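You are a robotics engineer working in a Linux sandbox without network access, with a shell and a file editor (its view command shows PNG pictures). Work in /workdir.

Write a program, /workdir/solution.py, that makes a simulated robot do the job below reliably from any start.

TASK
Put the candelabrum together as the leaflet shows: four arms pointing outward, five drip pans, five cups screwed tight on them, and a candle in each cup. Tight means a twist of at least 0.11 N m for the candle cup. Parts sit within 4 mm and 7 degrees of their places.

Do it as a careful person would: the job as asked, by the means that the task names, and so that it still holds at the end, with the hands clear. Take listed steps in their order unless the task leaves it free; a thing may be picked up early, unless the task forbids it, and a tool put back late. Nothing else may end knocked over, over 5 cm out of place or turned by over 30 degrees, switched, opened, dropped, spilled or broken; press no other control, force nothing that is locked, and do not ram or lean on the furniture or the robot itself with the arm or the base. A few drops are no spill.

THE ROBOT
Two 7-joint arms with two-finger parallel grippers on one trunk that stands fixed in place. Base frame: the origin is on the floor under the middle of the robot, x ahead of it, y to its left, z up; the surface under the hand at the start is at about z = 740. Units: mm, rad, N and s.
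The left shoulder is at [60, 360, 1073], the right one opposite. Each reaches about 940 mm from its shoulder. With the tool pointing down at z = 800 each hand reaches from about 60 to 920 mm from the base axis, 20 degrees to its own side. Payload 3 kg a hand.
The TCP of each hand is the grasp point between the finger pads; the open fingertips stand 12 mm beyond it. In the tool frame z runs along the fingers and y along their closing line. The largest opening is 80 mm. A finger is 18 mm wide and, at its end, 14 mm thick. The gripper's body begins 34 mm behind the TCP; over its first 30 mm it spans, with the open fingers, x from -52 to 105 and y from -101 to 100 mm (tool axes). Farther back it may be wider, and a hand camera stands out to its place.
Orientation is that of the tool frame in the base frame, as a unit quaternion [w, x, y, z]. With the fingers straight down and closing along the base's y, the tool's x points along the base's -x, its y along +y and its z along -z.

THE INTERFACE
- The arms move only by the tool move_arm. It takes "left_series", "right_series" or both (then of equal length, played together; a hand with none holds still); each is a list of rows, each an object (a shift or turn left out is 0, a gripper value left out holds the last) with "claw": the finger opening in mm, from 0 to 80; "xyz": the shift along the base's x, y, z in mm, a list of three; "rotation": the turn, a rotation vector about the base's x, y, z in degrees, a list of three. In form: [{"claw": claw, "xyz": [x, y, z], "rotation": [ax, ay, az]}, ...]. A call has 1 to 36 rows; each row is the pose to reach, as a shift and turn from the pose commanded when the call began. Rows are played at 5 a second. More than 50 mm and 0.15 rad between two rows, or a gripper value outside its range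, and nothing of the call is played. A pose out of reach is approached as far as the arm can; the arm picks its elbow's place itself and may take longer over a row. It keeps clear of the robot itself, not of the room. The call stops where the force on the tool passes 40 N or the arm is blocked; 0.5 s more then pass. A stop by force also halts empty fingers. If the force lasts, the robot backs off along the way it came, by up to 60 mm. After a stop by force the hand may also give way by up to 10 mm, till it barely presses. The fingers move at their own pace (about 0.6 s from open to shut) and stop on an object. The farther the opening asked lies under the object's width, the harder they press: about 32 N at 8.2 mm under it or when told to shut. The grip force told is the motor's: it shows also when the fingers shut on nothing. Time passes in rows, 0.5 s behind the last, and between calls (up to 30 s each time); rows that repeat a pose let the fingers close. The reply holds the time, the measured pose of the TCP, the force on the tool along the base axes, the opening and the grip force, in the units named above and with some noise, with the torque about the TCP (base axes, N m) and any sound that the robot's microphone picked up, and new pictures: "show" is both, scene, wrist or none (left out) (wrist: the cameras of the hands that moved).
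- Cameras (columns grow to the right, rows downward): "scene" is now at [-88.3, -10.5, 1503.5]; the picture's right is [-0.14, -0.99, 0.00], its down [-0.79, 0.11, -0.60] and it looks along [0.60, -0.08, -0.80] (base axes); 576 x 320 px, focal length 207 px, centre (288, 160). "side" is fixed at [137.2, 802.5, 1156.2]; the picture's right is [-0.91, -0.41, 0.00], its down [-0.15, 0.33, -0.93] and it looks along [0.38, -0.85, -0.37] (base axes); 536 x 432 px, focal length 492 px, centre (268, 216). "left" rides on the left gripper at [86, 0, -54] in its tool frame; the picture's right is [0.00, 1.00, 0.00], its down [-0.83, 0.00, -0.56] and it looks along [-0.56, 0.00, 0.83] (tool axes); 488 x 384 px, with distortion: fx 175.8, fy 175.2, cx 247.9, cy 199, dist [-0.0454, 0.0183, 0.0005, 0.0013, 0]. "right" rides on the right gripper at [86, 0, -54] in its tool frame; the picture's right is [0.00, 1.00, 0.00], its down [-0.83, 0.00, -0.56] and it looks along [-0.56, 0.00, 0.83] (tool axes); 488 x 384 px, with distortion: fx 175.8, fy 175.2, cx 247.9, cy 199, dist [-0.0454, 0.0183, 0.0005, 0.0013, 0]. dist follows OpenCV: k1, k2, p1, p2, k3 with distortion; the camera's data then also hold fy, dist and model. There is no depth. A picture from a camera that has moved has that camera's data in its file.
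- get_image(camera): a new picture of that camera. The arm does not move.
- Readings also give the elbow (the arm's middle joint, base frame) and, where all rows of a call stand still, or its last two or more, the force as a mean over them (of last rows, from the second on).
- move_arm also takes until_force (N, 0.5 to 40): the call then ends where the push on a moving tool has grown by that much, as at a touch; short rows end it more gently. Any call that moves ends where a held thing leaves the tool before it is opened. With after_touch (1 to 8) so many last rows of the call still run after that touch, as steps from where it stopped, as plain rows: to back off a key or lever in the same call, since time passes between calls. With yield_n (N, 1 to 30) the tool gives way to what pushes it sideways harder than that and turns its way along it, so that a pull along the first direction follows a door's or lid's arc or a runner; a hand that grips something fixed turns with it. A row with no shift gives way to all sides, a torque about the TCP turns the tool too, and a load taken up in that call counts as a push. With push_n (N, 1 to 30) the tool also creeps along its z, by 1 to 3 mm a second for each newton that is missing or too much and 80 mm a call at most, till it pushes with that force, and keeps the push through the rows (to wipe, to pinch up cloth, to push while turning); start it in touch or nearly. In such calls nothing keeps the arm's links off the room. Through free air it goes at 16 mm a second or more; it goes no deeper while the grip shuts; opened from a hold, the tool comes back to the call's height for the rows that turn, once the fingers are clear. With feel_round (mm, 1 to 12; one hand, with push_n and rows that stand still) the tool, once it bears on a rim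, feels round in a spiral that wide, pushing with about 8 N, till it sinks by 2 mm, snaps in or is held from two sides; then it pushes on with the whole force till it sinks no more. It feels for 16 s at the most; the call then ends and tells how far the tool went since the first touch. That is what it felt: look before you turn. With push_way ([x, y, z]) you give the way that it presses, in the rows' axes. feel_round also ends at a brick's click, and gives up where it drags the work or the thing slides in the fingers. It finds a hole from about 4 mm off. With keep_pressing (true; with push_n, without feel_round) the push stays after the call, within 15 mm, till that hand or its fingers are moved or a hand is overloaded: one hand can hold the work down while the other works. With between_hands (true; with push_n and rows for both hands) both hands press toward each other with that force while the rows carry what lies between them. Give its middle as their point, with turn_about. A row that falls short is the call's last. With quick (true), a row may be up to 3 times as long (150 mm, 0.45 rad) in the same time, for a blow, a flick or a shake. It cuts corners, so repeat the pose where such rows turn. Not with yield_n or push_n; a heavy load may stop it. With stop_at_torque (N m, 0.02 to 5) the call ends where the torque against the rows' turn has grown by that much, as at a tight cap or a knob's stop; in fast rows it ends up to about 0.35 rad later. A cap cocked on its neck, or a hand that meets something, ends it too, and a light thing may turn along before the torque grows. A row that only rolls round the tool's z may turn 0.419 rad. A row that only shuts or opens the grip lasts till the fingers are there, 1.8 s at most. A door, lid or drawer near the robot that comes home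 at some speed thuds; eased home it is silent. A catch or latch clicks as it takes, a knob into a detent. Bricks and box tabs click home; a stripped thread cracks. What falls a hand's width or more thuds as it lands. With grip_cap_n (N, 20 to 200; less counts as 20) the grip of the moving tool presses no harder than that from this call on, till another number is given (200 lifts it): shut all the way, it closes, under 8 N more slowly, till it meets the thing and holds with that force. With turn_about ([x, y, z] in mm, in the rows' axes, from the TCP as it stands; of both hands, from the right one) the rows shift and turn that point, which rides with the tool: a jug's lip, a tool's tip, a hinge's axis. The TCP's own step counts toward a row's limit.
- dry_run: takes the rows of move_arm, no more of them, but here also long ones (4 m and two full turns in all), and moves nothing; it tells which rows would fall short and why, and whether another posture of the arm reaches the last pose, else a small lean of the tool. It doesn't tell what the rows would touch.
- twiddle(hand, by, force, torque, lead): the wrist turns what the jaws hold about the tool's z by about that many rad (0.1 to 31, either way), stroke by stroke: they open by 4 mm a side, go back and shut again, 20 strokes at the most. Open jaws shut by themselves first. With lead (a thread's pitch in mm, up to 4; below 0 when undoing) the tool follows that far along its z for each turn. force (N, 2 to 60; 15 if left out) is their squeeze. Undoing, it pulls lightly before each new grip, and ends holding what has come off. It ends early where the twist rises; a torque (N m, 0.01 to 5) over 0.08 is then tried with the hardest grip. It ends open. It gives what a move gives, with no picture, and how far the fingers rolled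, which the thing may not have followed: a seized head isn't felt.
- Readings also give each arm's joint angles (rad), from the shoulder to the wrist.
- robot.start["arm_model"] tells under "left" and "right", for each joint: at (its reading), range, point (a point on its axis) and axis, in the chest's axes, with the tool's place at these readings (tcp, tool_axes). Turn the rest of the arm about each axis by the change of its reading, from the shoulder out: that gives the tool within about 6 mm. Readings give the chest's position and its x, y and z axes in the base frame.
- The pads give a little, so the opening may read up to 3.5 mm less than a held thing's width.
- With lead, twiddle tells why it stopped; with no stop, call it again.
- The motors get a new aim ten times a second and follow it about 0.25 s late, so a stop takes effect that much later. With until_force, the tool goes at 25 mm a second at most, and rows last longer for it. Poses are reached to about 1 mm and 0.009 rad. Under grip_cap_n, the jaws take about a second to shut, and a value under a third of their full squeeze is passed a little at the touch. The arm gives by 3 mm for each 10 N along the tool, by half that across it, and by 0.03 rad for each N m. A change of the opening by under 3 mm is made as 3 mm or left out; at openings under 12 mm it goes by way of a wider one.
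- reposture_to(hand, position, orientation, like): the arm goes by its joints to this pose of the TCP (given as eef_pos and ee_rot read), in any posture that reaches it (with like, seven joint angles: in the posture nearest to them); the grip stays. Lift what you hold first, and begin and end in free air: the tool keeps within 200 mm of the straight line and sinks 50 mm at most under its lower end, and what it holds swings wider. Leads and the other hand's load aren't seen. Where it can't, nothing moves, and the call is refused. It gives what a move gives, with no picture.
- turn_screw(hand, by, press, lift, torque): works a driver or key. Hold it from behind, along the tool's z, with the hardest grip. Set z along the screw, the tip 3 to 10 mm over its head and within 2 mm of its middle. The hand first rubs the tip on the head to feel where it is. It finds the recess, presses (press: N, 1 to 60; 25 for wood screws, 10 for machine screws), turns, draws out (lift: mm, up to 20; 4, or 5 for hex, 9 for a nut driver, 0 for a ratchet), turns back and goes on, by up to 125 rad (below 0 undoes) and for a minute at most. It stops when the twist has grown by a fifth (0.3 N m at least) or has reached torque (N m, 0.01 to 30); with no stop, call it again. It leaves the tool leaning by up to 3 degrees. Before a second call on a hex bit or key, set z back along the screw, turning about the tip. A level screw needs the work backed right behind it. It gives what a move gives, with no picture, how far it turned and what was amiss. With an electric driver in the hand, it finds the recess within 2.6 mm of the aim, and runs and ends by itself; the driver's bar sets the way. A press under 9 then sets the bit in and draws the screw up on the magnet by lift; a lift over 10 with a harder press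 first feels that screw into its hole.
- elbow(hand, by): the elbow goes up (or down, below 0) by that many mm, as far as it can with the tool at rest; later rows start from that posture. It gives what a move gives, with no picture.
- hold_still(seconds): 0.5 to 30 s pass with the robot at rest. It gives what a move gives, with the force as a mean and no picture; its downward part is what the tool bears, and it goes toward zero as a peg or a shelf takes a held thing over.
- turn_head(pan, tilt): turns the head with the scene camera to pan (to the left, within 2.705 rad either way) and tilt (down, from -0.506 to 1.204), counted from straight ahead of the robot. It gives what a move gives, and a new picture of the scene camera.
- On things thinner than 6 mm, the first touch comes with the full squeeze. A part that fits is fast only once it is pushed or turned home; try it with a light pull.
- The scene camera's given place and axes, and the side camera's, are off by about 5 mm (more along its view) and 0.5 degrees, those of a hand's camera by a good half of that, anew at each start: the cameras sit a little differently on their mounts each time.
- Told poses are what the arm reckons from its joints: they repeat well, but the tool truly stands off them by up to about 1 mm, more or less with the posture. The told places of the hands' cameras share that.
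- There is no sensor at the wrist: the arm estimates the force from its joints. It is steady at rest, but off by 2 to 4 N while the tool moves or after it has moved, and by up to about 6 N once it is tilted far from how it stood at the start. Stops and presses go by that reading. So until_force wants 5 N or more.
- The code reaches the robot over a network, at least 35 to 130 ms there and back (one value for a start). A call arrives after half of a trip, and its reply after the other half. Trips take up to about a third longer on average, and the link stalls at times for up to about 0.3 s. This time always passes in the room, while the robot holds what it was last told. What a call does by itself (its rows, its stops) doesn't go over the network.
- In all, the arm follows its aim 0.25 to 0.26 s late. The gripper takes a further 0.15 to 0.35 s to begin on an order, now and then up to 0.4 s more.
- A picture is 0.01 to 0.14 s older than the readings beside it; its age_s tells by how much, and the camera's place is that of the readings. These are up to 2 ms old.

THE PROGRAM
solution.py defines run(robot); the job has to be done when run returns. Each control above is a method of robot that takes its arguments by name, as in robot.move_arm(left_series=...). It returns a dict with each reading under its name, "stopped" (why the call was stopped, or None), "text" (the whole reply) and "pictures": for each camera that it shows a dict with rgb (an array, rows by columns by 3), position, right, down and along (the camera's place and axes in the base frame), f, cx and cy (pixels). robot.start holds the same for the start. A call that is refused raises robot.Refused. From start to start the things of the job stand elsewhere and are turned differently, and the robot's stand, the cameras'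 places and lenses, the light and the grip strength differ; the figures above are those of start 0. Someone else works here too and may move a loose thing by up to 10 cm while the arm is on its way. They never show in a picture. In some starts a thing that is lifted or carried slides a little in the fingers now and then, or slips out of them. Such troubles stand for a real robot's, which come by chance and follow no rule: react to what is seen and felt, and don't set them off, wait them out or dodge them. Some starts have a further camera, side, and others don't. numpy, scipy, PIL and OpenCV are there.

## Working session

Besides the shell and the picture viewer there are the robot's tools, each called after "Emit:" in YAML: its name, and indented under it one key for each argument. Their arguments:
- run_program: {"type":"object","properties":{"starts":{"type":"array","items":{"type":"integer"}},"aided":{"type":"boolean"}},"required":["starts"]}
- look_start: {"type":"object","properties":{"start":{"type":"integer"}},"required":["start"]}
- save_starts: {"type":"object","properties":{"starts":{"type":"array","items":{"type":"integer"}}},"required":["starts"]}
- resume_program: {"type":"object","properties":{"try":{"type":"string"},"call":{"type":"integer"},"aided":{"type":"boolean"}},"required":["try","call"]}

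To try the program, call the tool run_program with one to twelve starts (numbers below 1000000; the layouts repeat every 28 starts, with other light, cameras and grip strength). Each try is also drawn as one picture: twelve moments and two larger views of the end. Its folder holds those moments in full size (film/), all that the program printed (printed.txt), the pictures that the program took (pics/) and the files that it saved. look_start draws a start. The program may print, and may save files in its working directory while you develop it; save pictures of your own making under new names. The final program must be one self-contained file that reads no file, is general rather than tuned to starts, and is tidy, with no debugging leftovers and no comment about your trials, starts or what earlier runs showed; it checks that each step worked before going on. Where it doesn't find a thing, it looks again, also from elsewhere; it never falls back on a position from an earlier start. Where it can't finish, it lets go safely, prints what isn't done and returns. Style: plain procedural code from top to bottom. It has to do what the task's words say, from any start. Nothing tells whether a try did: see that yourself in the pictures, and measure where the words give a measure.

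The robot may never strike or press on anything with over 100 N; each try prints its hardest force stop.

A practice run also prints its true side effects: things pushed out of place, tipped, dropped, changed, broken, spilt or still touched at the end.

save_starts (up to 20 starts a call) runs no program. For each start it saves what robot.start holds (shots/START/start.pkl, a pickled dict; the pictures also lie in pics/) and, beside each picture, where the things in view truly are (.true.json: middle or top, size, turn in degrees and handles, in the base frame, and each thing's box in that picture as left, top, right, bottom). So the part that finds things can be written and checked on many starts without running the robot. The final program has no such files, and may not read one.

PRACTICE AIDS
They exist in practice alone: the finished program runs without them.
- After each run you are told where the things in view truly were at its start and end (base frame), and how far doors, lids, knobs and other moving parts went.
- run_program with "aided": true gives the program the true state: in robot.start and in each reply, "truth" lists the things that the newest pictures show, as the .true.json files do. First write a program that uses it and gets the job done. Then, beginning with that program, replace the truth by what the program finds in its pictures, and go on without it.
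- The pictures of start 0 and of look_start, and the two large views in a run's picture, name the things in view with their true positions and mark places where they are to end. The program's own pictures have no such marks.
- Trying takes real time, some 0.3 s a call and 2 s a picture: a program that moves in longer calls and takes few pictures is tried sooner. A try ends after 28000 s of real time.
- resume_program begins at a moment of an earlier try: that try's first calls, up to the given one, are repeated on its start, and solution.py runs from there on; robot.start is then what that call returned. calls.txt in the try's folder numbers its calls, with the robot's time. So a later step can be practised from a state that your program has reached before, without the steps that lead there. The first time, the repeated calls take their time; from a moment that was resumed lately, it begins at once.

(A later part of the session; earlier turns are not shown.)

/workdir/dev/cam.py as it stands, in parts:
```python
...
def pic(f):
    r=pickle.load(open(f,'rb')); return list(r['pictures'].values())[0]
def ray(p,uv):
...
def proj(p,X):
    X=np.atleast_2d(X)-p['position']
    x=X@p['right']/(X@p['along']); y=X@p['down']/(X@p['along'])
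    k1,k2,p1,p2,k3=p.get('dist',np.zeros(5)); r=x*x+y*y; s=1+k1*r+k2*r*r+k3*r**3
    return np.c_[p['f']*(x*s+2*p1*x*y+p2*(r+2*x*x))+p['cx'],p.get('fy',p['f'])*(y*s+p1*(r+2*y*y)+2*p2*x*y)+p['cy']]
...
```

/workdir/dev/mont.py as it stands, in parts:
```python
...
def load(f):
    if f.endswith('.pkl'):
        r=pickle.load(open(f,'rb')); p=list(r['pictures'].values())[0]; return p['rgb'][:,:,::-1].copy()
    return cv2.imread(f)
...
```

View /workdir/view/a.png

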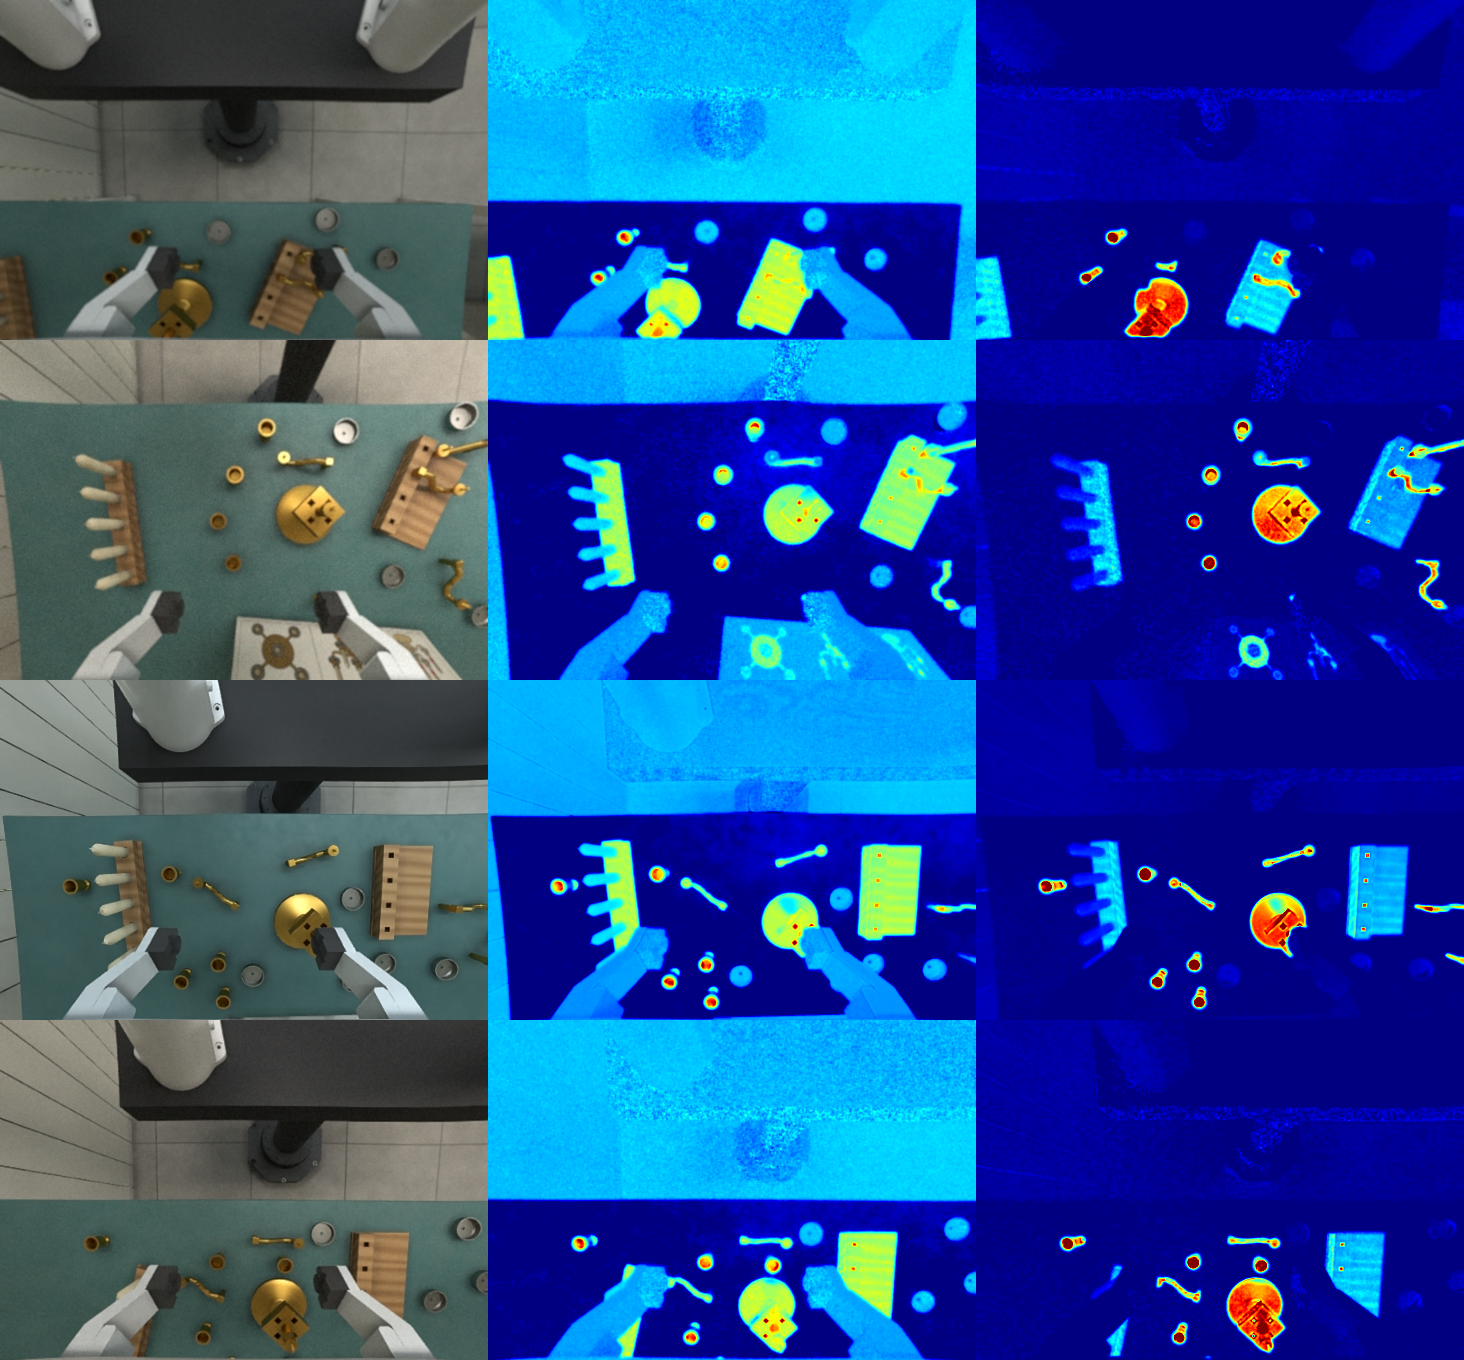

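```bash
mkdir -p /workdir/src && cd /workdir && cat > src/a_head.py <<'E'
"""Puts the candelabrum together: four arms, five drip pans, five cups, five candles.

Lengths are in mm and angles in degrees. A pose is a 4 x 4 matrix in the base frame.
A thing is a dict with its kind and its pose; `job` holds all that is known so far.
"""
import cv2
import numpy as np
from scipy.spatial import cKDTree
from scipy.spatial.transform import Rotation

TABLE = 740.0
UP = np.array([0.0, 0.0, 1.0])
HANDS = ("left", "right")
SIDE = {"left": 1, "right": -1}


# ---------------------------------------------------------------- poses

def turn(x=0.0, y=0.0, z=0.0):
    """The pose that turns by this rotation vector."""
    pose = np.eye(4)
    pose[:3, :3] = cv2.Rodrigues(np.radians([x, y, z], dtype=float))[0]
    return pose


def shift(x=0.0, y=0.0, z=0.0):
    pose = np.eye(4)
    pose[:3, 3] = x, y, z
    return pose


def inverse(pose):
    return np.linalg.inv(pose)


def apply(pose, points):
    return np.asarray(points, float) @ pose[:3, :3].T + pose[:3, 3]


def length(vectors):
    return np.linalg.norm(vectors, axis=-1)


def unit(vectors):
    return vectors / np.maximum(length(vectors), 1e-9)[..., None]


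def heading(vector):
    return np.degrees(np.arctan2(vector[1], vector[0]))


def wrap(angle):
    return (angle + 180) % 360 - 180


def turn_between(first, second):
    """The rotation vector, in base axes, that takes the first pose's turn to the second's."""
    return Rotation.from_matrix(second[:3, :3] @ first[:3, :3].T).as_rotvec(degrees=True)


def slant(pose):
    """How far the z axis of a pose leans from upright."""
    return np.degrees(np.arccos(np.clip(pose[2, 2], -1, 1)))


E
cat > src/b_shapes.py <<'E'
# ---------------------------------------------------------------- shapes

BLOCK_TOP = 82.0        # the face of the foot that has the sockets
SOCKET_OUT = 22.0
PEG_LENGTH = 20.0
ARM_SEAT = (88.0, 0.0, 34.0)    # the collar that bears a pan, on an arm and on the foot
FOOT_SEAT = (0.0, 0.0, 126.0)
STUD_HEIGHT = 12.0
PAN_FLOOR = 3.0
CUP_FLOOR = 14.0
CUP_HEIGHT = 32.0
ARM_PATH = [(6, 30.0, 4.2), (20, 32.7, 4.6), (39.5, 21.5, 5.0), (61.5, 7.5, 5.0), (79, 7.5, 5.0),
            (87.3, 16.5, 5.0), (88, 26, 5.0)]


def lathe(profile, at=(0, 0, 0), sides=32):
    """Rings of a turned piece from (radius, height) pairs, listed upward on its outside."""
    angle = np.arange(sides) * 2 * np.pi / sides
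    return np.array([np.c_[r * np.cos(angle), r * np.sin(angle), np.full(sides, z)] for r, z in profile]) + at


def prism(sections):
    """Rings of a piece from rectangular sections (x from, x to, y from, y to, z), closed at its ends."""
    rings = np.array([[(x1, y1, z), (x0, y1, z), (x0, y0, z), (x1, y0, z)] for x0, x1, y0, y1, z in sections], float)
    return np.array([0 * rings[0] + rings[0].mean(0), *rings, 0 * rings[0] + rings[-1].mean(0)])


def square(profile, at=(0, 0, 0)):
    return prism([(-half, half, -half, half, z) for half, z in profile]) + at


def tube(path, sides=20):
    """Rings of a bent tube from (x, z, radius) along its middle."""
    middle = np.array([(x, 0, z) for x, z, _ in path], float)
    ahead = unit(np.diff(middle, axis=0))
    ahead = unit(np.vstack([ahead[:1], ahead]) + np.vstack([ahead, ahead[-1:]]))
    angle = np.arange(sides)[:, None] * 2 * np.pi / sides
    across = np.array([0.0, 1.0, 0.0])
    return np.array([m + p[2] * (np.cos(angle) * across + np.sin(angle) * np.cross(a, across))
                     for m, a, p in zip(middle, ahead, path)])


def make_shape(pieces, spacing=1.5):
    """Triangles of these pieces, and points along their edges with the two faces that meet there."""
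    triangles, edges = [], []
    for rings in pieces:
        onward = np.roll(rings, -1, axis=1)
        normal = unit(np.cross(onward[1:] - rings[:-1], rings[1:] - onward[:-1]))
        triangles += [np.stack([rings[:-1], onward[:-1], onward[1:]], 2).reshape(-1, 3, 3),
                      np.stack([rings[:-1], onward[1:], rings[1:]], 2).reshape(-1, 3, 3)]
        edges += [np.stack([rings[1:-1], onward[1:-1], normal[:-1], normal[1:]], 2).reshape(-1, 4, 3),
                  np.stack([rings[:-1], rings[1:], normal, np.roll(normal, 1, axis=1)], 2).reshape(-1, 4, 3)]
    edges = np.vstack(edges)
    edges = edges[length(edges[:, 1] - edges[:, 0]) > 0.2]
    span = edges[:, 1] - edges[:, 0]
    count = np.ceil(length(span) / spacing).astype(int)
    of = np.repeat(np.arange(len(edges)), count)
    along = np.concatenate([(np.arange(n) + 0.5) / n for n in count])
    points = edges[of, 0] + along[:, None] * span[of]
    return {"pieces": pieces, "triangles": np.vstack(triangles), "points": points, "tangents": unit(span)[of],
            "lengths": (length(span) / count)[of], "faces": edges[of, 2:],
            "sharp": (edges[of, 2] * edges[of, 3]).sum(1) < 0.5,
            "cloud": points[np.unique(np.round(points / 4), axis=0, return_index=True)[1]]}


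def collar_and_stud(seat):
    return lathe([(0, -9), (5.5, -9), (11, -4), (11, 0), (3, 0), (3, 11), (2, STUD_HEIGHT), (0, STUD_HEIGHT)], seat)


def fingers_shape(gap):
    """Both fingers and the gripper's body in the tool frame, a little oversize."""
    pieces = [prism([(-32, 32, -105, 105, -75), (-22, 22, -105, 105, -33)])]
    sections = [(13, 8, 44, -36), (13, 8, 32, -22), (10, 7, 16, -7), (10, -0.5, 16, -6.5), (10, -0.5, 15, 13)]
    for side in (1, -1):
        pieces.append(prism([(-x, x, *sorted([side * (gap / 2 + a), side * (gap / 2 + b)]), z)
                             for x, a, b, z in sections]))
    return make_shape(pieces, 50)


SHAPES = {
    "foot": make_shape([
        lathe([(0, 0), (55, 0), (55, 5), (16, 16), (8, 26), (8, 32), (13, 37), (13, 47), (8, 53), (8, 58)], sides=64),
        square([(30, 58), (30, BLOCK_TOP)]),
        lathe([(7, BLOCK_TOP), (7, 100), (11, 104), (11, 112), (6, 118)]),
        collar_and_stud(FOOT_SEAT),
        *[square([(5.5, 0), (5.5, 0.1)], apply(turn(z=a), (SOCKET_OUT, 0, BLOCK_TOP)))[1:] for a in (0, 90, 180, 270)]]),
    "arm": make_shape([
        square([(4, 0), (5.2, 1.3), (5.2, PEG_LENGTH), (7, PEG_LENGTH), (7, 36)]),
        tube(ARM_PATH),
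        collar_and_stud(ARM_SEAT)]),
    "pan": make_shape([
        lathe([(3.4, 0), (24, 0), (24, 12), (22, 12), (22, PAN_FLOOR), (3.4, PAN_FLOOR), (3.4, 0), (4, 0)], sides=48)]),
    "cup": make_shape([
        lathe([(3.2, 10), (3.2, 0), (11, 0), (11, 2.5), (8.5, 6), (8.5, 8.5), (13, 12), (14, CUP_HEIGHT),
               (10.6, CUP_HEIGHT), (10.6, CUP_FLOOR), (0, CUP_FLOOR)])]),
    "candle": make_shape([lathe([(0, 0), (9, 0), (10, 3), (10, 74), (3, 84), (0, 84)])]),
}


E
cat > src/c_vision.py <<'E'
# ---------------------------------------------------------------- pictures

def ramp(values, low, high):
    return np.clip((values - low) / (high - low), 0, 1)


def make_view(picture, tool, gap, camera):
    """An undistorted hand picture, with maps of what is table, brass, wood and pale in it.

    `camera` holds what has been learnt about this camera: the table's tint and its mount's error."""
    lens = np.array([[picture["f"], 0, picture["cx"]], [0, picture.get("fy", picture["f"]), picture["cy"]], [0, 0, 1]])
    size = picture["rgb"].shape[1::-1]
    maps = cv2.initUndistortRectifyMap(lens, np.array(picture.get("dist", np.zeros(5))), None, lens, size, cv2.CV_32F)
    rgb = cv2.remap(picture["rgb"].astype(np.float32), *maps, cv2.INTER_CUBIC, borderMode=cv2.BORDER_REPLICATE)
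    rgb = np.maximum(cv2.GaussianBlur(rgb, (0, 0), 0.6), 0)
    tint = -np.diff(np.log(rgb + 6), axis=2)
    if "tint" not in camera:
        lit = tint[rgb[..., 1] > 40]
        camera["tint"] = np.median(lit[lit[:, 0] < np.percentile(lit[:, 0], 5) + 0.12], axis=0)
    red, yellow = np.moveaxis(tint - camera["tint"], 2, 0)
    other = ramp(red + 0.4 * np.maximum(yellow, 0), 0.1, 0.2)
    brass = ramp(yellow - 0.6 * np.clip(red, 0.2, 0.7), 0.0, 0.16)
    wood = (1 - brass) * ramp(red + yellow, 0.55, 0.7)
    told = np.eye(4)
    told[:3] = np.column_stack([picture[name] for name in ("right", "down", "along", "position")])
    return {"rgb": rgb, "lens": lens, "size": size, "told": told, "camera": camera, "tool": tool,
            "fingers": (fingers_shape(gap), tool), "table": 1 - other, "brass": brass, "wood": wood,
            "pale": other * (1 - brass - wood),
            "colour": np.dstack([np.log(rgb.mean(2) + 20), 1.5 * red, 0.8 * yellow]).astype(np.float32)}


def camera_pose(view):
    return view["told"] @ view["camera"]["error"]


def project(view, points):
    """Pixels and depths of points given in the base frame."""
    seen = apply(inverse(camera_pose(view)), points)
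    depth = np.maximum(seen[..., 2], 5.0)
    return seen[..., :2] / depth[..., None] * np.diag(view["lens"])[:2] + view["lens"][:2, 2], depth


def in_picture(view, pixels, margin=4):
    return ((pixels > margin) & (pixels < np.array(view["size"]) - 1 - margin)).all(-1)


def silhouette(view, bodies):
    """The mask that these (shape, pose) pairs cover in the picture."""
    mask = np.zeros(view["size"][::-1], np.uint8)
    for shape, pose in bodies:
        for rings in shape["pieces"]:
            pixels, depth = project(view, apply(pose, rings))
            pixels = np.round(8 * pixels).astype(np.int32)
            for i in range(len(rings) - 1):
                if depth[i:i + 2].max() > 10:
                    cv2.fillConvexPoly(mask, cv2.convexHull(pixels[i:i + 2].reshape(-1, 2)), 1, shift=3)
    return mask


def grown(mask, pixels):
    return cv2.dilate(mask, cv2.getStructuringElement(cv2.MORPH_ELLIPSE, (2 * pixels + 1,) * 2))


def hidden(view, points, bodies):
    """Which of the points lie behind one of the bodies."""
    eye = camera_pose(view)[:3, 3]
    rays = (points - eye).astype(np.float32)
    slack = (1 - 0.8 / length(rays))[:, None]
    behind = np.zeros(len(points), bool)
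    for shape, pose in bodies:
        a, b, c = np.moveaxis(apply(pose, shape["triangles"]) - eye, 1, 0)
        normal = np.cross(b - a, c - a)
        offset = (normal * a).sum(1)
        front = offset < -1e-6
        a, b, c, normal, offset = (v[front].astype(np.float32) for v in (a, b, c, normal, offset))
        hit = slack * (rays @ normal.T) < offset
        for one, two in ((a, b), (b, c), (c, a)):
            hit &= rays @ np.cross(one, two - one).T <= 0
        behind |= hit.any(1)
    return behind


def visible_edges(view, shape, pose, others):
    """Points on the outline and the sharp edges that this view shows, with picture normals and weights."""
    towards = unit(apply(inverse(pose), camera_pose(view)[:3, 3]) - shape["points"])
    facing = (shape["faces"] * towards[:, None]).sum(2) > 0
    keep = np.flatnonzero((facing[:, 0] != facing[:, 1]) | (shape["sharp"] & facing.any(1)))
    points = apply(pose, shape["points"][keep])
    pixels, depth = project(view, points)
    along = project(view, points + 0.1 * shape["tangents"][keep] @ pose[:3, :3].T)[0] - pixels
    weight = np.minimum(10 * length(along) * shape["lengths"][keep], 3.0)
    good = in_picture(view, pixels) & (depth > 20) & ~hidden(view, points, [(shape, pose), view["fingers"], *others])
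    return points[good], unit(along[good])[:, ::-1] * (1, -1), weight[good]


def small_move(change):
    return shift(*change[:3]) @ turn(*change[3:])


def edge_evidence(views, shape, pose, frame, others, offsets):
    """For each visible edge point: the picture's edge strength at these offsets across it, its weight,
    and how far it moves for a small move of the thing (in `frame`) or of the camera on its mount."""
    strengths, weights, slopes = [np.zeros((0, len(offsets)))], [np.zeros(0)], [np.zeros((0, 12))]
    for view in views:
        points, across, weight = visible_edges(view, shape, pose, others)
        if not len(points):
            continue
        pixels = project(view, points)[0]
        lines = [(pixels[:, None] + (offsets[:, None] + side) * across[:, None]).astype(np.float32)
                 for side in (-0.6, 0.6)]
        before, after = (cv2.remap(view["colour"], line, None, cv2.INTER_CUBIC, borderMode=cv2.BORDER_REPLICATE)
                         for line in lines)
        moves = [axes @ small_move(sign * 0.1 * step) @ inverse(axes)
                 for axes, sign in ((frame, 1), (camera_pose(view), -1)) for step in np.eye(6)]
        slopes.append(np.column_stack([10 * ((project(view, apply(move, points))[0] - pixels) * across).sum(1)
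                                       for move in moves]))
        strengths.append(cv2.GaussianBlur(length(after - before), (5, 1), 1.2))
        weights.append(weight)
    return np.vstack(strengths), np.concatenate(weights), np.vstack(slopes)


def best_jump(reward, offsets, slope, start, width):
    """The change, in units of the prior's spread, that lays the most edge points on picture edges."""
    random = np.random.default_rng(0)
    rows = np.arange(len(reward))[:, None]
    best = np.zeros((1, slope.shape[1]))
    for scale in (1.0, 0.5, 0.25, 0.12, 0.06):
        trial = best[random.integers(len(best), size=700)] + width * scale * random.normal(size=(700, best.shape[1]))
        trial = np.vstack([best, trial])
        column = np.round((slope @ trial.T - offsets[0]) / (offsets[1] - offsets[0])).astype(int)
        score = reward[rows, np.clip(column, 0, len(offsets) - 1)].sum(0) - 0.5 * ((start + trial) ** 2).sum(1)
        best = trial[np.argsort(-score)[:25]]
    return best[0]


def fit(views, kind, pose, spread, others=(), frame=None, mount=(0, 0)):
    """Moves a thing's pose till its edges lie on the edges in the pictures.

    `spread` is the doubt in its shift and turn along the axes of `frame` (its own if left out).
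    With `mount`, the doubt in the camera's shift and turn, that camera's error is corrected too.
    Returns the pose and the share of the visible edges that were met."""
    frame = pose if frame is None else frame
    doubt = np.r_[spread, np.repeat(mount, 3)].astype(float)
    free = doubt > 0
    camera = views[0]["camera"]
    first, error = pose, camera["error"]
    state, change, met = np.zeros(free.sum()), np.zeros(12), 0.0
    for reach, width in ((14, 1.0), (6, 0.3), (3, 0)):
        offsets = np.arange(-reach, reach + 0.01, 0.25)
        strength, weight, slope = edge_evidence(views, SHAPES[kind], pose, pose @ inverse(first) @ frame,
                                                others, offsets)
        if weight.sum() < 15:
            return first, 0.0
        slope = slope[:, free] * doubt[free]
        clear = strength ** 2 / (strength ** 2 + 0.07 ** 2)
        peak = (strength > np.roll(strength, 1, 1)) & (strength >= np.roll(strength, -1, 1))
        peak[:, [0, -1]] = False
        peaks = clear * peak
        step = np.zeros(len(state))
        if width:
            reward = 10 * cv2.GaussianBlur(peaks, (25, 1), 4, borderType=cv2.BORDER_CONSTANT)
            every = max(1, len(weight) // 600)
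            step = best_jump((np.minimum(reward, 1) * weight[:, None])[::every] * every, offsets, slope[::every],
                             state, width)
        for tolerance in (1.0, 0.8, 0.6, 0.6):
            pull = peaks * np.exp(-0.5 * ((offsets - (slope @ step)[:, None]) / tolerance) ** 2)
            trust = weight * pull.max(1)
            step = np.linalg.solve(slope.T @ (slope * trust[:, None]) + np.eye(len(state)),
                                   slope.T @ (trust * offsets[pull.argmax(1)]) - state)
        state += step
        change[free] = state * doubt[free]
        pose = frame @ small_move(change[:6]) @ inverse(frame) @ first
        camera["error"] = error @ small_move(change[6:])
        met = trust.sum() / weight.sum()
    return pose, met


E
cat > dev/core.py <<'E'
import glob,pickle,os,sys,time,json
for _f in sorted(glob.glob('/workdir/src/*.py')): exec(compile(open(_f).read(),_f,'exec'))
np.set_printoptions(precision=2,suppress=True,linewidth=170)
def tool_from_cam(p):
    told=np.eye(4); told[:3]=np.column_stack([p[n] for n in ('right','down','along','position')])
    M=np.eye(4); M[:3]=np.column_stack([[0,1,0],[-0.8268,0,-0.5625],[-0.5625,0,0.8268],[86,0,-54]])
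    return told@inverse(M)
def pk(f,gap,cam):
    r=pickle.load(open(f,'rb')); p=list(r['pictures'].values())[0]
    return make_view(p,tool_from_cam(p),gap,cam)
def ps(T):
    return '(%.2f %.2f %.2f yaw %.1f slant %.1f)'%(*T[:3,3],heading(T[:,0]),slant(T))
def draw(view,items,size=440,half=None,others=(),fingers=False,label=''):
    shp=lambda k:SHAPES[k] if isinstance(k,str) else k
    px=project(view,apply(items[0][1],shp(items[0][0])['cloud']))[0]
    px=np.clip(px,0,view['size'])
    c=(px.min(0)+px.max(0))/2; half=half or max((px.max(0)-px.min(0)).max()/2*1.15,15)
    s=size/(2*half); A=np.array([[s,0,size/2-s*c[0]],[0,s,size/2-s*c[1]]])
    im=np.clip(cv2.warpAffine(view['rgb'],A,(size,size),flags=cv2.INTER_CUBIC)*1.25,0,255).astype(np.uint8)[...,::-1].copy()
    for (k,T),col in zip(items,[(0,0,255),(255,0,0),(0,255,0),(255,0,255)]*9):
        P,_,w=visible_edges(view,shp(k),T,others)
        for u in project(view,P)[0]*s+A[:,2]: cv2.circle(im,tuple(int(round(x*4)) for x in u),3,col,-1,cv2.LINE_AA,2)
    if fingers:
        m=cv2.warpAffine(silhouette(view,[view['fingers']]),A,(size,size),flags=cv2.INTER_NEAREST)
        cv2.drawContours(im,cv2.findContours(m,cv2.RETR_LIST,cv2.CHAIN_APPROX_NONE)[0],-1,(0,255,0),1)
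    cv2.putText(im,label,(3,14),0,0.45,(255,255,255),1,cv2.LINE_AA)
    return im
def sheet(ims,cols,f='/workdir/view/a.png'):
    ims=list(ims)
    while len(ims)%cols: ims.append(ims[0]*0)
    cv2.imwrite(f,np.vstack([np.hstack(ims[i:i+cols]) for i in range(0,len(ims),cols)]))
E
cat > dev/c.py <<'E'
exec(open('/workdir/dev/core.py').read())
cam={'error':np.eye(4)}
V=[pk(f'runs/003_start0/base{i}.pkl',80,cam) for i in range(12)]
T=shift(495,-100,740)@turn(z=45)
t=time.time()
for i in range(2):
    T,m=fit(V,'foot',T,[3,3,0,0,0,3],mount=(2.5,0.4)); print(ps(T),m,cam['error'][:3,3],turn_between(np.eye(4),cam['error']),time.time()-t)
sheet([draw(V[i],[('foot',T)],560,fingers=True) for i in [0,1,3,8,9,10]],3)
E
python3 dev/c.py
```

```text
(494.49 -100.56 740.00 yaw 44.9 slant 0.0) 0.24527768043687154 [-1.37  4.37  2.06] [1.53 0.33 0.  ] 0.426114559173584
(494.50 -100.56 740.00 yaw 44.9 slant 0.0) 0.2558225096965488 [-1.22  5.9   7.44] [2.76 0.25 0.18] 0.865278959274292
```

View /workdir/view/a.png

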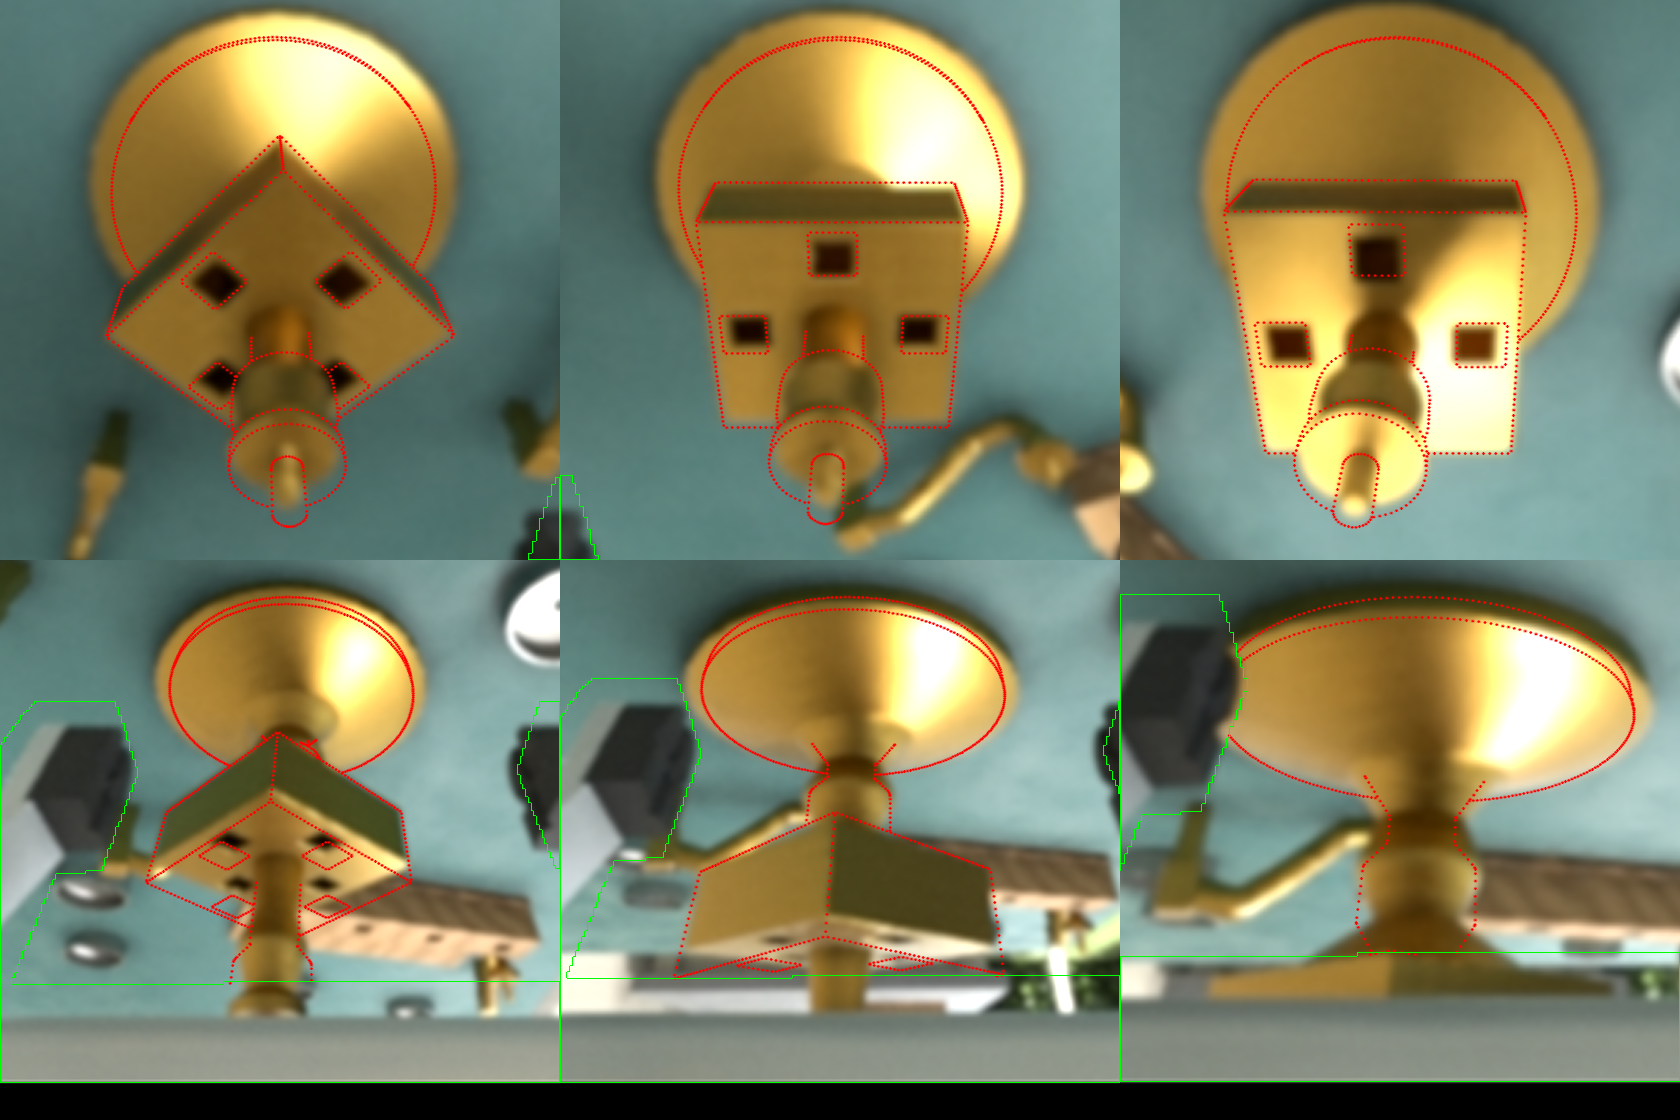

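```bash
cd /workdir && cat > dev/shapefit.py <<'E'
exec(open('/workdir/dev/core.py').read())
def shapefit(build,par,groups,iters=10,tol0=2.5,sig=1.5):
    """groups: list of dict(views,T,spread,mount). par: dict"""
    names=list(par); p0=np.array([par[n] for n in names],float)+1e-3*np.random.rand(len(names)); p=p0.copy()
    mk=lambda p:make_shape(build(**dict(zip(names,p))),1.4993)
    for g in groups: g['st']=np.zeros(12)
    for it in range(iters):
        tol=max(0.7,tol0*0.75**it)
        sh=mk(p); D=[]
        for e in np.eye(len(p)):
            D.append((mk(p+1e-7*e)['points']-sh['points'])/1e-7)
        tree=cKDTree(sh['points']); N=len(p)+12*len(groups); H=np.zeros((N,N)); b=np.zeros(N); off=np.arange(-8,8.01,.25); mets=[]
        for gi,g in enumerate(groups):
            T=g['T']; tt=ww=0
            for v in g['views']:
                st,w,sl=edge_evidence([v],sh,T,T,g.get('others',()),off)
                if not len(w): continue
                P,ac,_=visible_edges(v,sh,T,g.get('others',())); idx=tree.query(apply(inverse(T),P))[1]; px=project(v,P)[0]
                J=np.zeros((len(w),N))
                for k,d in enumerate(D): J[:,k]=((project(v,P+0.01*d[idx]@T[:3,:3].T)[0]-px)*ac).sum(1)*100
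                J[:,len(p)+12*gi:len(p)+12*gi+12]=sl
                pk_=(st>np.roll(st,1,1))&(st>=np.roll(st,-1,1)); pull=st**2/(st**2+.07**2)*pk_*np.exp(-.5*(off/tol)**2)
                tr=w*pull.max(1); H+=J.T@(J*tr[:,None]); b+=J.T@(tr*off[pull.argmax(1)]); tt+=tr.sum(); ww+=w.sum()
            mets.append(tt/ww)
        s=np.r_[np.full(len(p),sig),np.concatenate([np.r_[g['spread'],np.repeat(g.get('mount',(0,0)),3)] for g in groups])]+1e-5
        x=np.r_[p-p0,np.concatenate([g['st'] for g in groups])]
        d=np.linalg.solve(H+np.diag(1/s**2),b-x/s**2); p+=d[:len(p)]
        for gi,g in enumerate(groups):
            e=d[len(p)+12*gi:][:12]; g['st']+=e; g['T']=g['T']@small_move(e[:6]); c=g['views'][0]['camera']; c['error']=c['error']@small_move(e[6:])
    print({n:round(float(x),2) for n,x in zip(names,p)},np.array(mets))
    for g in groups[:8]:
        c=g['views'][0]['camera']; print(ps(g['T']),c['error'][:3,3],turn_between(np.eye(4),c['error']))
    return mk(p)
def foot(R,h0,bh,b0,b1,so,sh,seat,cr,kr,k0,k1,ballr,ba0,ba1,stud):
    return [lathe([(0, 0), (R, 0), (R, h0), (20, 16), (8, 28), (8, 32), (ballr, ba0), (ballr, ba1), (8, 53), (8, b0)], sides=64),
        square([(bh, b0), (bh, b1)]),
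        lathe([(cr, b1), (cr, k0-4), (kr, k0), (kr, k1), (6, 118)]),
        lathe([(0, -9), (5.5, -9), (11, -4), (11, 0), (3, 0), (3, stud-1), (2, stud), (0, stud)], (0,0,seat)),
        *[square([(sh, 0), (sh, 0.1)], apply(turn(z=a), (so, 0, b1)))[1:] for a in (0, 90, 180, 270)]]
FOOT=dict(R=62,h0=5,bh=30,b0=58,b1=82,so=22,sh=5,seat=126,cr=7,kr=11,k0=104,k1=112,ballr=13,ba0=37,ba1=47,stud=12)
E
cat > dev/c.py <<'E'
exec(open('/workdir/dev/shapefit.py').read())
cam={'error':np.eye(4)}
V=[pk(f'runs/003_start0/base{i}.pkl',80,cam) for i in range(12)]
G=[dict(views=V,T=shift(494.5,-100.5,740)@turn(z=45),spread=[3,3,0,0,0,3],mount=(2.5,.3))]
sh=shapefit(foot,FOOT,G)
ims=[draw(V[i],[(sh,G[0]['T'])],440) for i in [1,3,8,9]]
def side(name,idx,gap):
    out=[]; cam={'error':np.eye(4)}
    for i in idx:
        r=pickle.load(open(f'runs/004_start0/{name}{i}.pkl','rb')); p=dict(r['pictures']['side']); t,R=r['pose']
        for k in ('right','down','along'): p[k]=R.T@p[k]
        p['position']=R.T@(p['position']-t)
        out.append(make_view(p,np.eye(4),gap,cam))
    return out
def arm(pc,ph,pl,hh,ht,z0,r0,x1,z1,r1,x2,z2,r2,x3,z3,r3,x4,z4,r4,x5,z5,r5,sz,cr,ch,sr,st):
    return [square([(pc, 0), (ph, 1.3), (ph, pl), (hh, pl), (hh, ht)]),tube([(6,z0,r0),(x1,z1,r1),(x2,z2,r2),(x3,z3,r3),(x4,z4,r4),(x5,z5,r5),(88,26,r5)]),
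      lathe([(0, -9), (5.5, -9), (cr, -ch), (cr, 0), (sr, 0), (sr, st-1), (2, st), (0, st)], (88,0,sz))]
V=side('arm',['0','1','2','_u0','_u1'],14)
G=[dict(views=V,T=shift(-4,0,33.5)@turn(x=180)@turn(y=2),spread=[3,1,3,1,2,1],mount=(5,.5))]
G[0]['T'],m=fit(V,'arm',G[0]['T'],[2,1,2,1,1,1],mount=(5,.5))
sh=shapefit(arm,dict(pc=4,ph=5.2,pl=20,hh=7,ht=36,z0=30,r0=4.2,x1=20,z1=32.7,r1=4.6,x2=39.5,z2=21.5,r2=5,x3=61.5,z3=7.5,r3=5,x4=79,z4=7.5,r4=5,x5=87.3,z5=16.5,r5=5,sz=34,cr=11,ch=4,sr=3,st=12),G,tol0=3)
ims+=[draw(V[i],[(sh,G[0]['T'])],440) for i in [0,1]]; err=V[0]['camera']['error']
def pan(hr,rb,rt,H): return [lathe([(hr, 0), (rb, 0), (rt, H), (22, H), (22, PAN_FLOOR), (hr, PAN_FLOOR), (hr, 0), (4, 0)], sides=48)]
V=side('pan',['0','1','_u0','_u1'],47); V[0]['camera']['error']=err
G=[dict(views=V,T=shift(0,0,17)@turn(x=180),spread=[3,1,3,1,2,0],mount=(.5,.1))]
sh=shapefit(pan,dict(hr=3.4,rb=24,rt=24,H=12),G,tol0=4); ims+=[draw(V[i],[(sh,G[0]['T'])],440) for i in [2]]
def cup(hr,fr,fh,nr,n0,n1,rb,zb,rt,H): return [lathe([(hr, 10), (hr, 0), (fr, 0), (fr, fh), (nr, n0), (nr, n1), (rb, zb), (rt, H),(10.6, H), (10.6, CUP_FLOOR), (0, CUP_FLOOR)])]
V=side('cup',['0','1','_u0','_u1'],27); V[0]['camera']['error']=err
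G=[dict(views=V,T=shift(0,0,30)@turn(x=180),spread=[3,1,3,1,2,0],mount=(.5,.1))]
sh=shapefit(cup,dict(hr=3.2,fr=11,fh=2.5,nr=8.5,n0=6,n1=8.5,rb=13,zb=12,rt=14,H=32),G,tol0=4); ims+=[draw(V[i],[(sh,G[0]['T'])],440) for i in [1]]
sheet(ims,4)
E
python3 dev/c.py
```

```text
{'R': 64.03, 'h0': 5.42, 'bh': 31.52, 'b0': 63.96, 'b1': 82.5, 'so': 21.33, 'sh': 4.09, 'seat': 124.35, 'cr': 7.12, 'kr': 10.08, 'k0': 106.28, 'k1': 110.37, 'ballr': 14.02, 'ba0': 40.07, 'ba1': 45.87, 'stud': 12.17} [0.6]
(495.17 -100.35 740.00 yaw 44.5 slant 0.0) [-0.97  2.07  0.38] [1.01 0.17 0.3 ]
{'pc': 4.38, 'ph': 5.04, 'pl': 20.11, 'hh': 6.81, 'ht': 35.68, 'z0': 28.58, 'r0': 5.28, 'x1': 21.96, 'z1': 32.14, 'r1': 5.41, 'x2': 38.08, 'z2': 22.65, 'r2': 5.33, 'x3': 60.41, 'z3': 7.54, 'r3': 5.42, 'x4': 78.51, 'z4': 6.98, 'r4': 5.59, 'x5': 86.86, 'z5': 16.76, 'r5': 5.5, 'sz': 33.96, 'cr': 11.03, 'ch': 4.0, 'sr': 2.57, 'st': 11.98} [0.7]
(-5.54 -0.19 33.17 yaw 0.3 slant 177.7) [-1.56 -4.3  -6.42] [-0.67  0.46 -0.25]
{'hr': 3.42, 'rb': 24.75, 'rt': 24.51, 'H': 11.82} [0.54]
(1.73 0.89 16.16 yaw -0.0 slant 179.7) [-1.36 -4.27 -6.39] [-0.7   0.46 -0.09]
{'hr': 3.29, 'fr': 12.07, 'fh': 0.04, 'nr': 9.06, 'n0': 6.43, 'n1': 8.8, 'rb': 13.52, 'zb': 12.74, 'rt': 14.79, 'H': 31.64} [0.71]
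(0.06 0.38 29.59 yaw 0.0 slant 179.7) [-1.12 -4.62 -6.45] [-0.64  0.45 -0.21]
```

View /workdir/view/a.png

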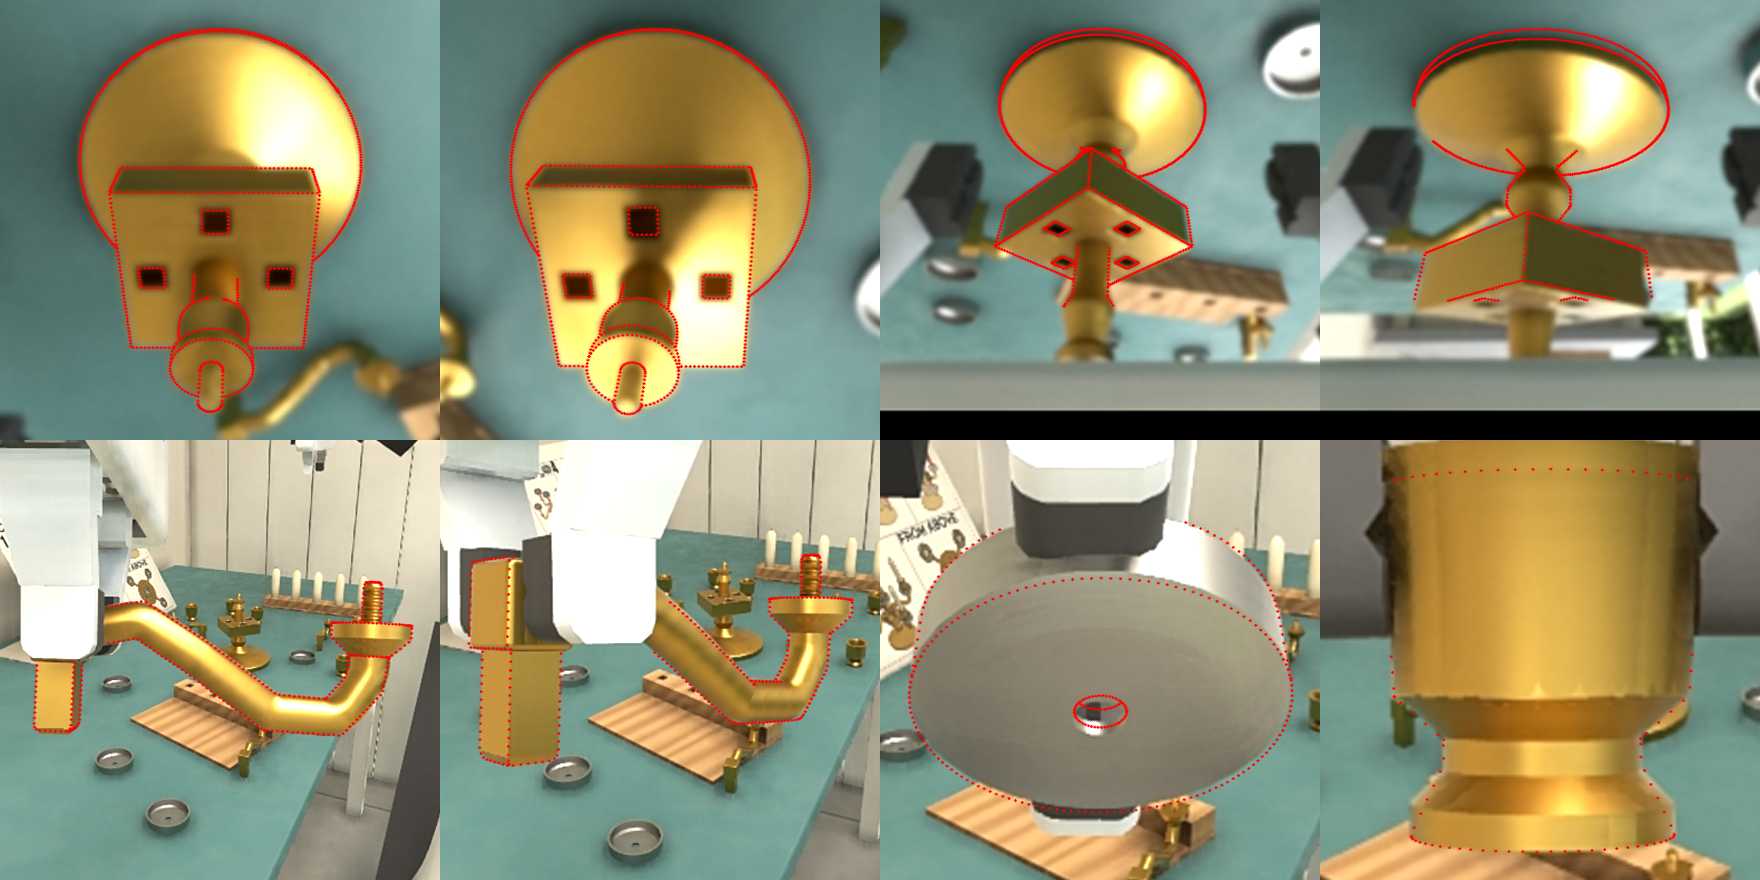

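```bash
cd /workdir && python3 - <<'E'
import re
s=open('src/c_vision.py').read()
s=s.replace('''            "pale": other * (1 - brass - wood),
            "colour": np.dstack([np.log(rgb.mean(2) + 20), 1.5 * red, 0.8 * yellow]).astype(np.float32)}''','''            "pale": other * (1 - brass - wood), "light": light}''')
s=s.replace('''    rgb = np.maximum(cv2.GaussianBlur(rgb, (0, 0), 0.6), 0)
''','''    light = cv2.GaussianBlur((np.maximum(rgb, 0) / 255) ** GAMMA, (0, 0), 0.5)
    rgb = np.maximum(cv2.GaussianBlur(rgb, (0, 0), 0.6), 0)
''')
s=s.replace('''cv2.remap(view["colour"], line''','''cv2.remap(view["light"], line''')
s=s.replace('''        strengths.append(cv2.GaussianBlur(length(after - before), (5, 1), 1.2))
''','''        step = after - before
        step = cv2.GaussianBlur(length(step - 0.6 * step.mean(2, keepdims=True)), (5, 1), 1.2)
        peak = (step > np.roll(step, 1, 1)) & (step >= np.roll(step, -1, 1))
        peak[:, [0, -1]] = False
        contrast = step / (length(after + before) + 0.06)
        strengths.append(peak * contrast ** 2 / (contrast ** 2 + 0.025 ** 2))
''')
s=s.replace('''        clear = strength ** 2 / (strength ** 2 + 0.07 ** 2)
        peak = (strength > np.roll(strength, 1, 1)) & (strength >= np.roll(strength, -1, 1))
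        peak[:, [0, -1]] = False
        peaks = clear * peak
''','')
s=s.replace('''        strength, weight, slope = edge_evidence(views, SHAPES[kind], pose, pose @ inverse(first) @ frame,
                                                others, offsets)''','''        peaks, weight, slope = edge_evidence(views, SHAPES[kind], pose, pose @ inverse(first) @ frame, others, offsets)''')
s=s.replace('def ramp','GAMMA = 2.2\n\n\ndef ramp',1)
open('src/c_vision.py','w').write(s)
s=open('dev/shapefit.py').read()
s=s.replace("pk_=(st>np.roll(st,1,1))&(st>=np.roll(st,-1,1)); pull=st**2/(st**2+.07**2)*pk_*","pull=st*")
open('dev/shapefit.py','w').write(s)
E
cp dev/c.py dev/sidefit.py; cat > dev/c.py <<'E'
exec(open('/workdir/dev/shapefit.py').read())
for GAMMA in (1.0,2.2):
    cam={'error':np.eye(4)}
    V=[pk(f'runs/003_start0/base{i}.pkl',80,cam) for i in range(12)]
    G=[dict(views=V,T=shift(494.5,-100.5,740)@turn(z=45),spread=[3,3,0,0,0,3],mount=(2.5,.3))]
    FOOT.update(b0=62,seat=124)
    sh=shapefit(foot,FOOT,G,iters=16,tol0=4)
sheet([draw(V[i],[(sh,G[0]['T'])],440) for i in [1,3,8,9]],4)
E
python3 dev/c.py; cp view/a.png view/b.png; python3 dev/sidefit.py | tail -6
```

```text
{'R': 61.72, 'h0': 7.46, 'bh': 31.03, 'b0': 61.46, 'b1': 80.72, 'so': 21.08, 'sh': 4.69, 'seat': 121.45, 'cr': 7.92, 'kr': 10.42, 'k0': 104.5, 'k1': 106.33, 'ballr': 13.05, 'ba0': 32.51, 'ba1': 46.06, 'stud': 11.62} [0.64]
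(494.88 -100.34 740.00 yaw 44.8 slant 0.0) [-1.02 -1.4   3.69] [0.15 0.21 0.08]
{'R': 63.28, 'h0': 3.25, 'bh': 31.24, 'b0': 60.95, 'b1': 82.39, 'so': 21.26, 'sh': 5.25, 'seat': 124.53, 'cr': 8.24, 'kr': 10.65, 'k0': 107.72, 'k1': 109.24, 'ballr': 13.78, 'ba0': 34.19, 'ba1': 47.56, 'stud': 11.59} [0.66]
(495.09 -100.24 740.00 yaw 44.8 slant 0.0) [-0.91  3.    0.14] [1.34 0.17 0.2 ]
{'pc': 4.1, 'ph': 5.03, 'pl': 20.3, 'hh': 6.6, 'ht': 35.79, 'z0': 29.99, 'r0': 5.4, 'x1': 22.09, 'z1': 31.9, 'r1': 5.3, 'x2': 39.35, 'z2': 22.12, 'r2': 5.51, 'x3': 62.4, 'z3': 6.67, 'r3': 5.26, 'x4': 78.82, 'z4': 6.04, 'r4': 5.02, 'x5': 86.44, 'z5': 16.61, 'r5': 5.71, 'sz': 33.6, 'cr': 10.98, 'ch': 4.13, 'sr': 2.8, 'st': 11.95} [0.7]
(-5.47 0.17 33.06 yaw -0.2 slant 177.9) [ 0.02 -3.97 -6.34] [-0.48 -0.04  0.32]
{'hr': 3.05, 'rb': 24.34, 'rt': 24.35, 'H': 11.94} [0.42]
(1.44 0.05 16.56 yaw 0.0 slant 179.7) [ 0.25 -3.5  -6.42] [-0.45 -0.    0.13]
{'hr': 3.38, 'fr': 12.13, 'fh': -0.01, 'nr': 9.08, 'n0': 6.06, 'n1': 8.79, 'rb': 13.62, 'zb': 12.92, 'rt': 14.73, 'H': 31.62} [0.76]
(0.05 0.32 29.66 yaw 0.0 slant 179.8) [-0.12 -4.11 -6.73] [-0.44  0.02  0.2 ]
```

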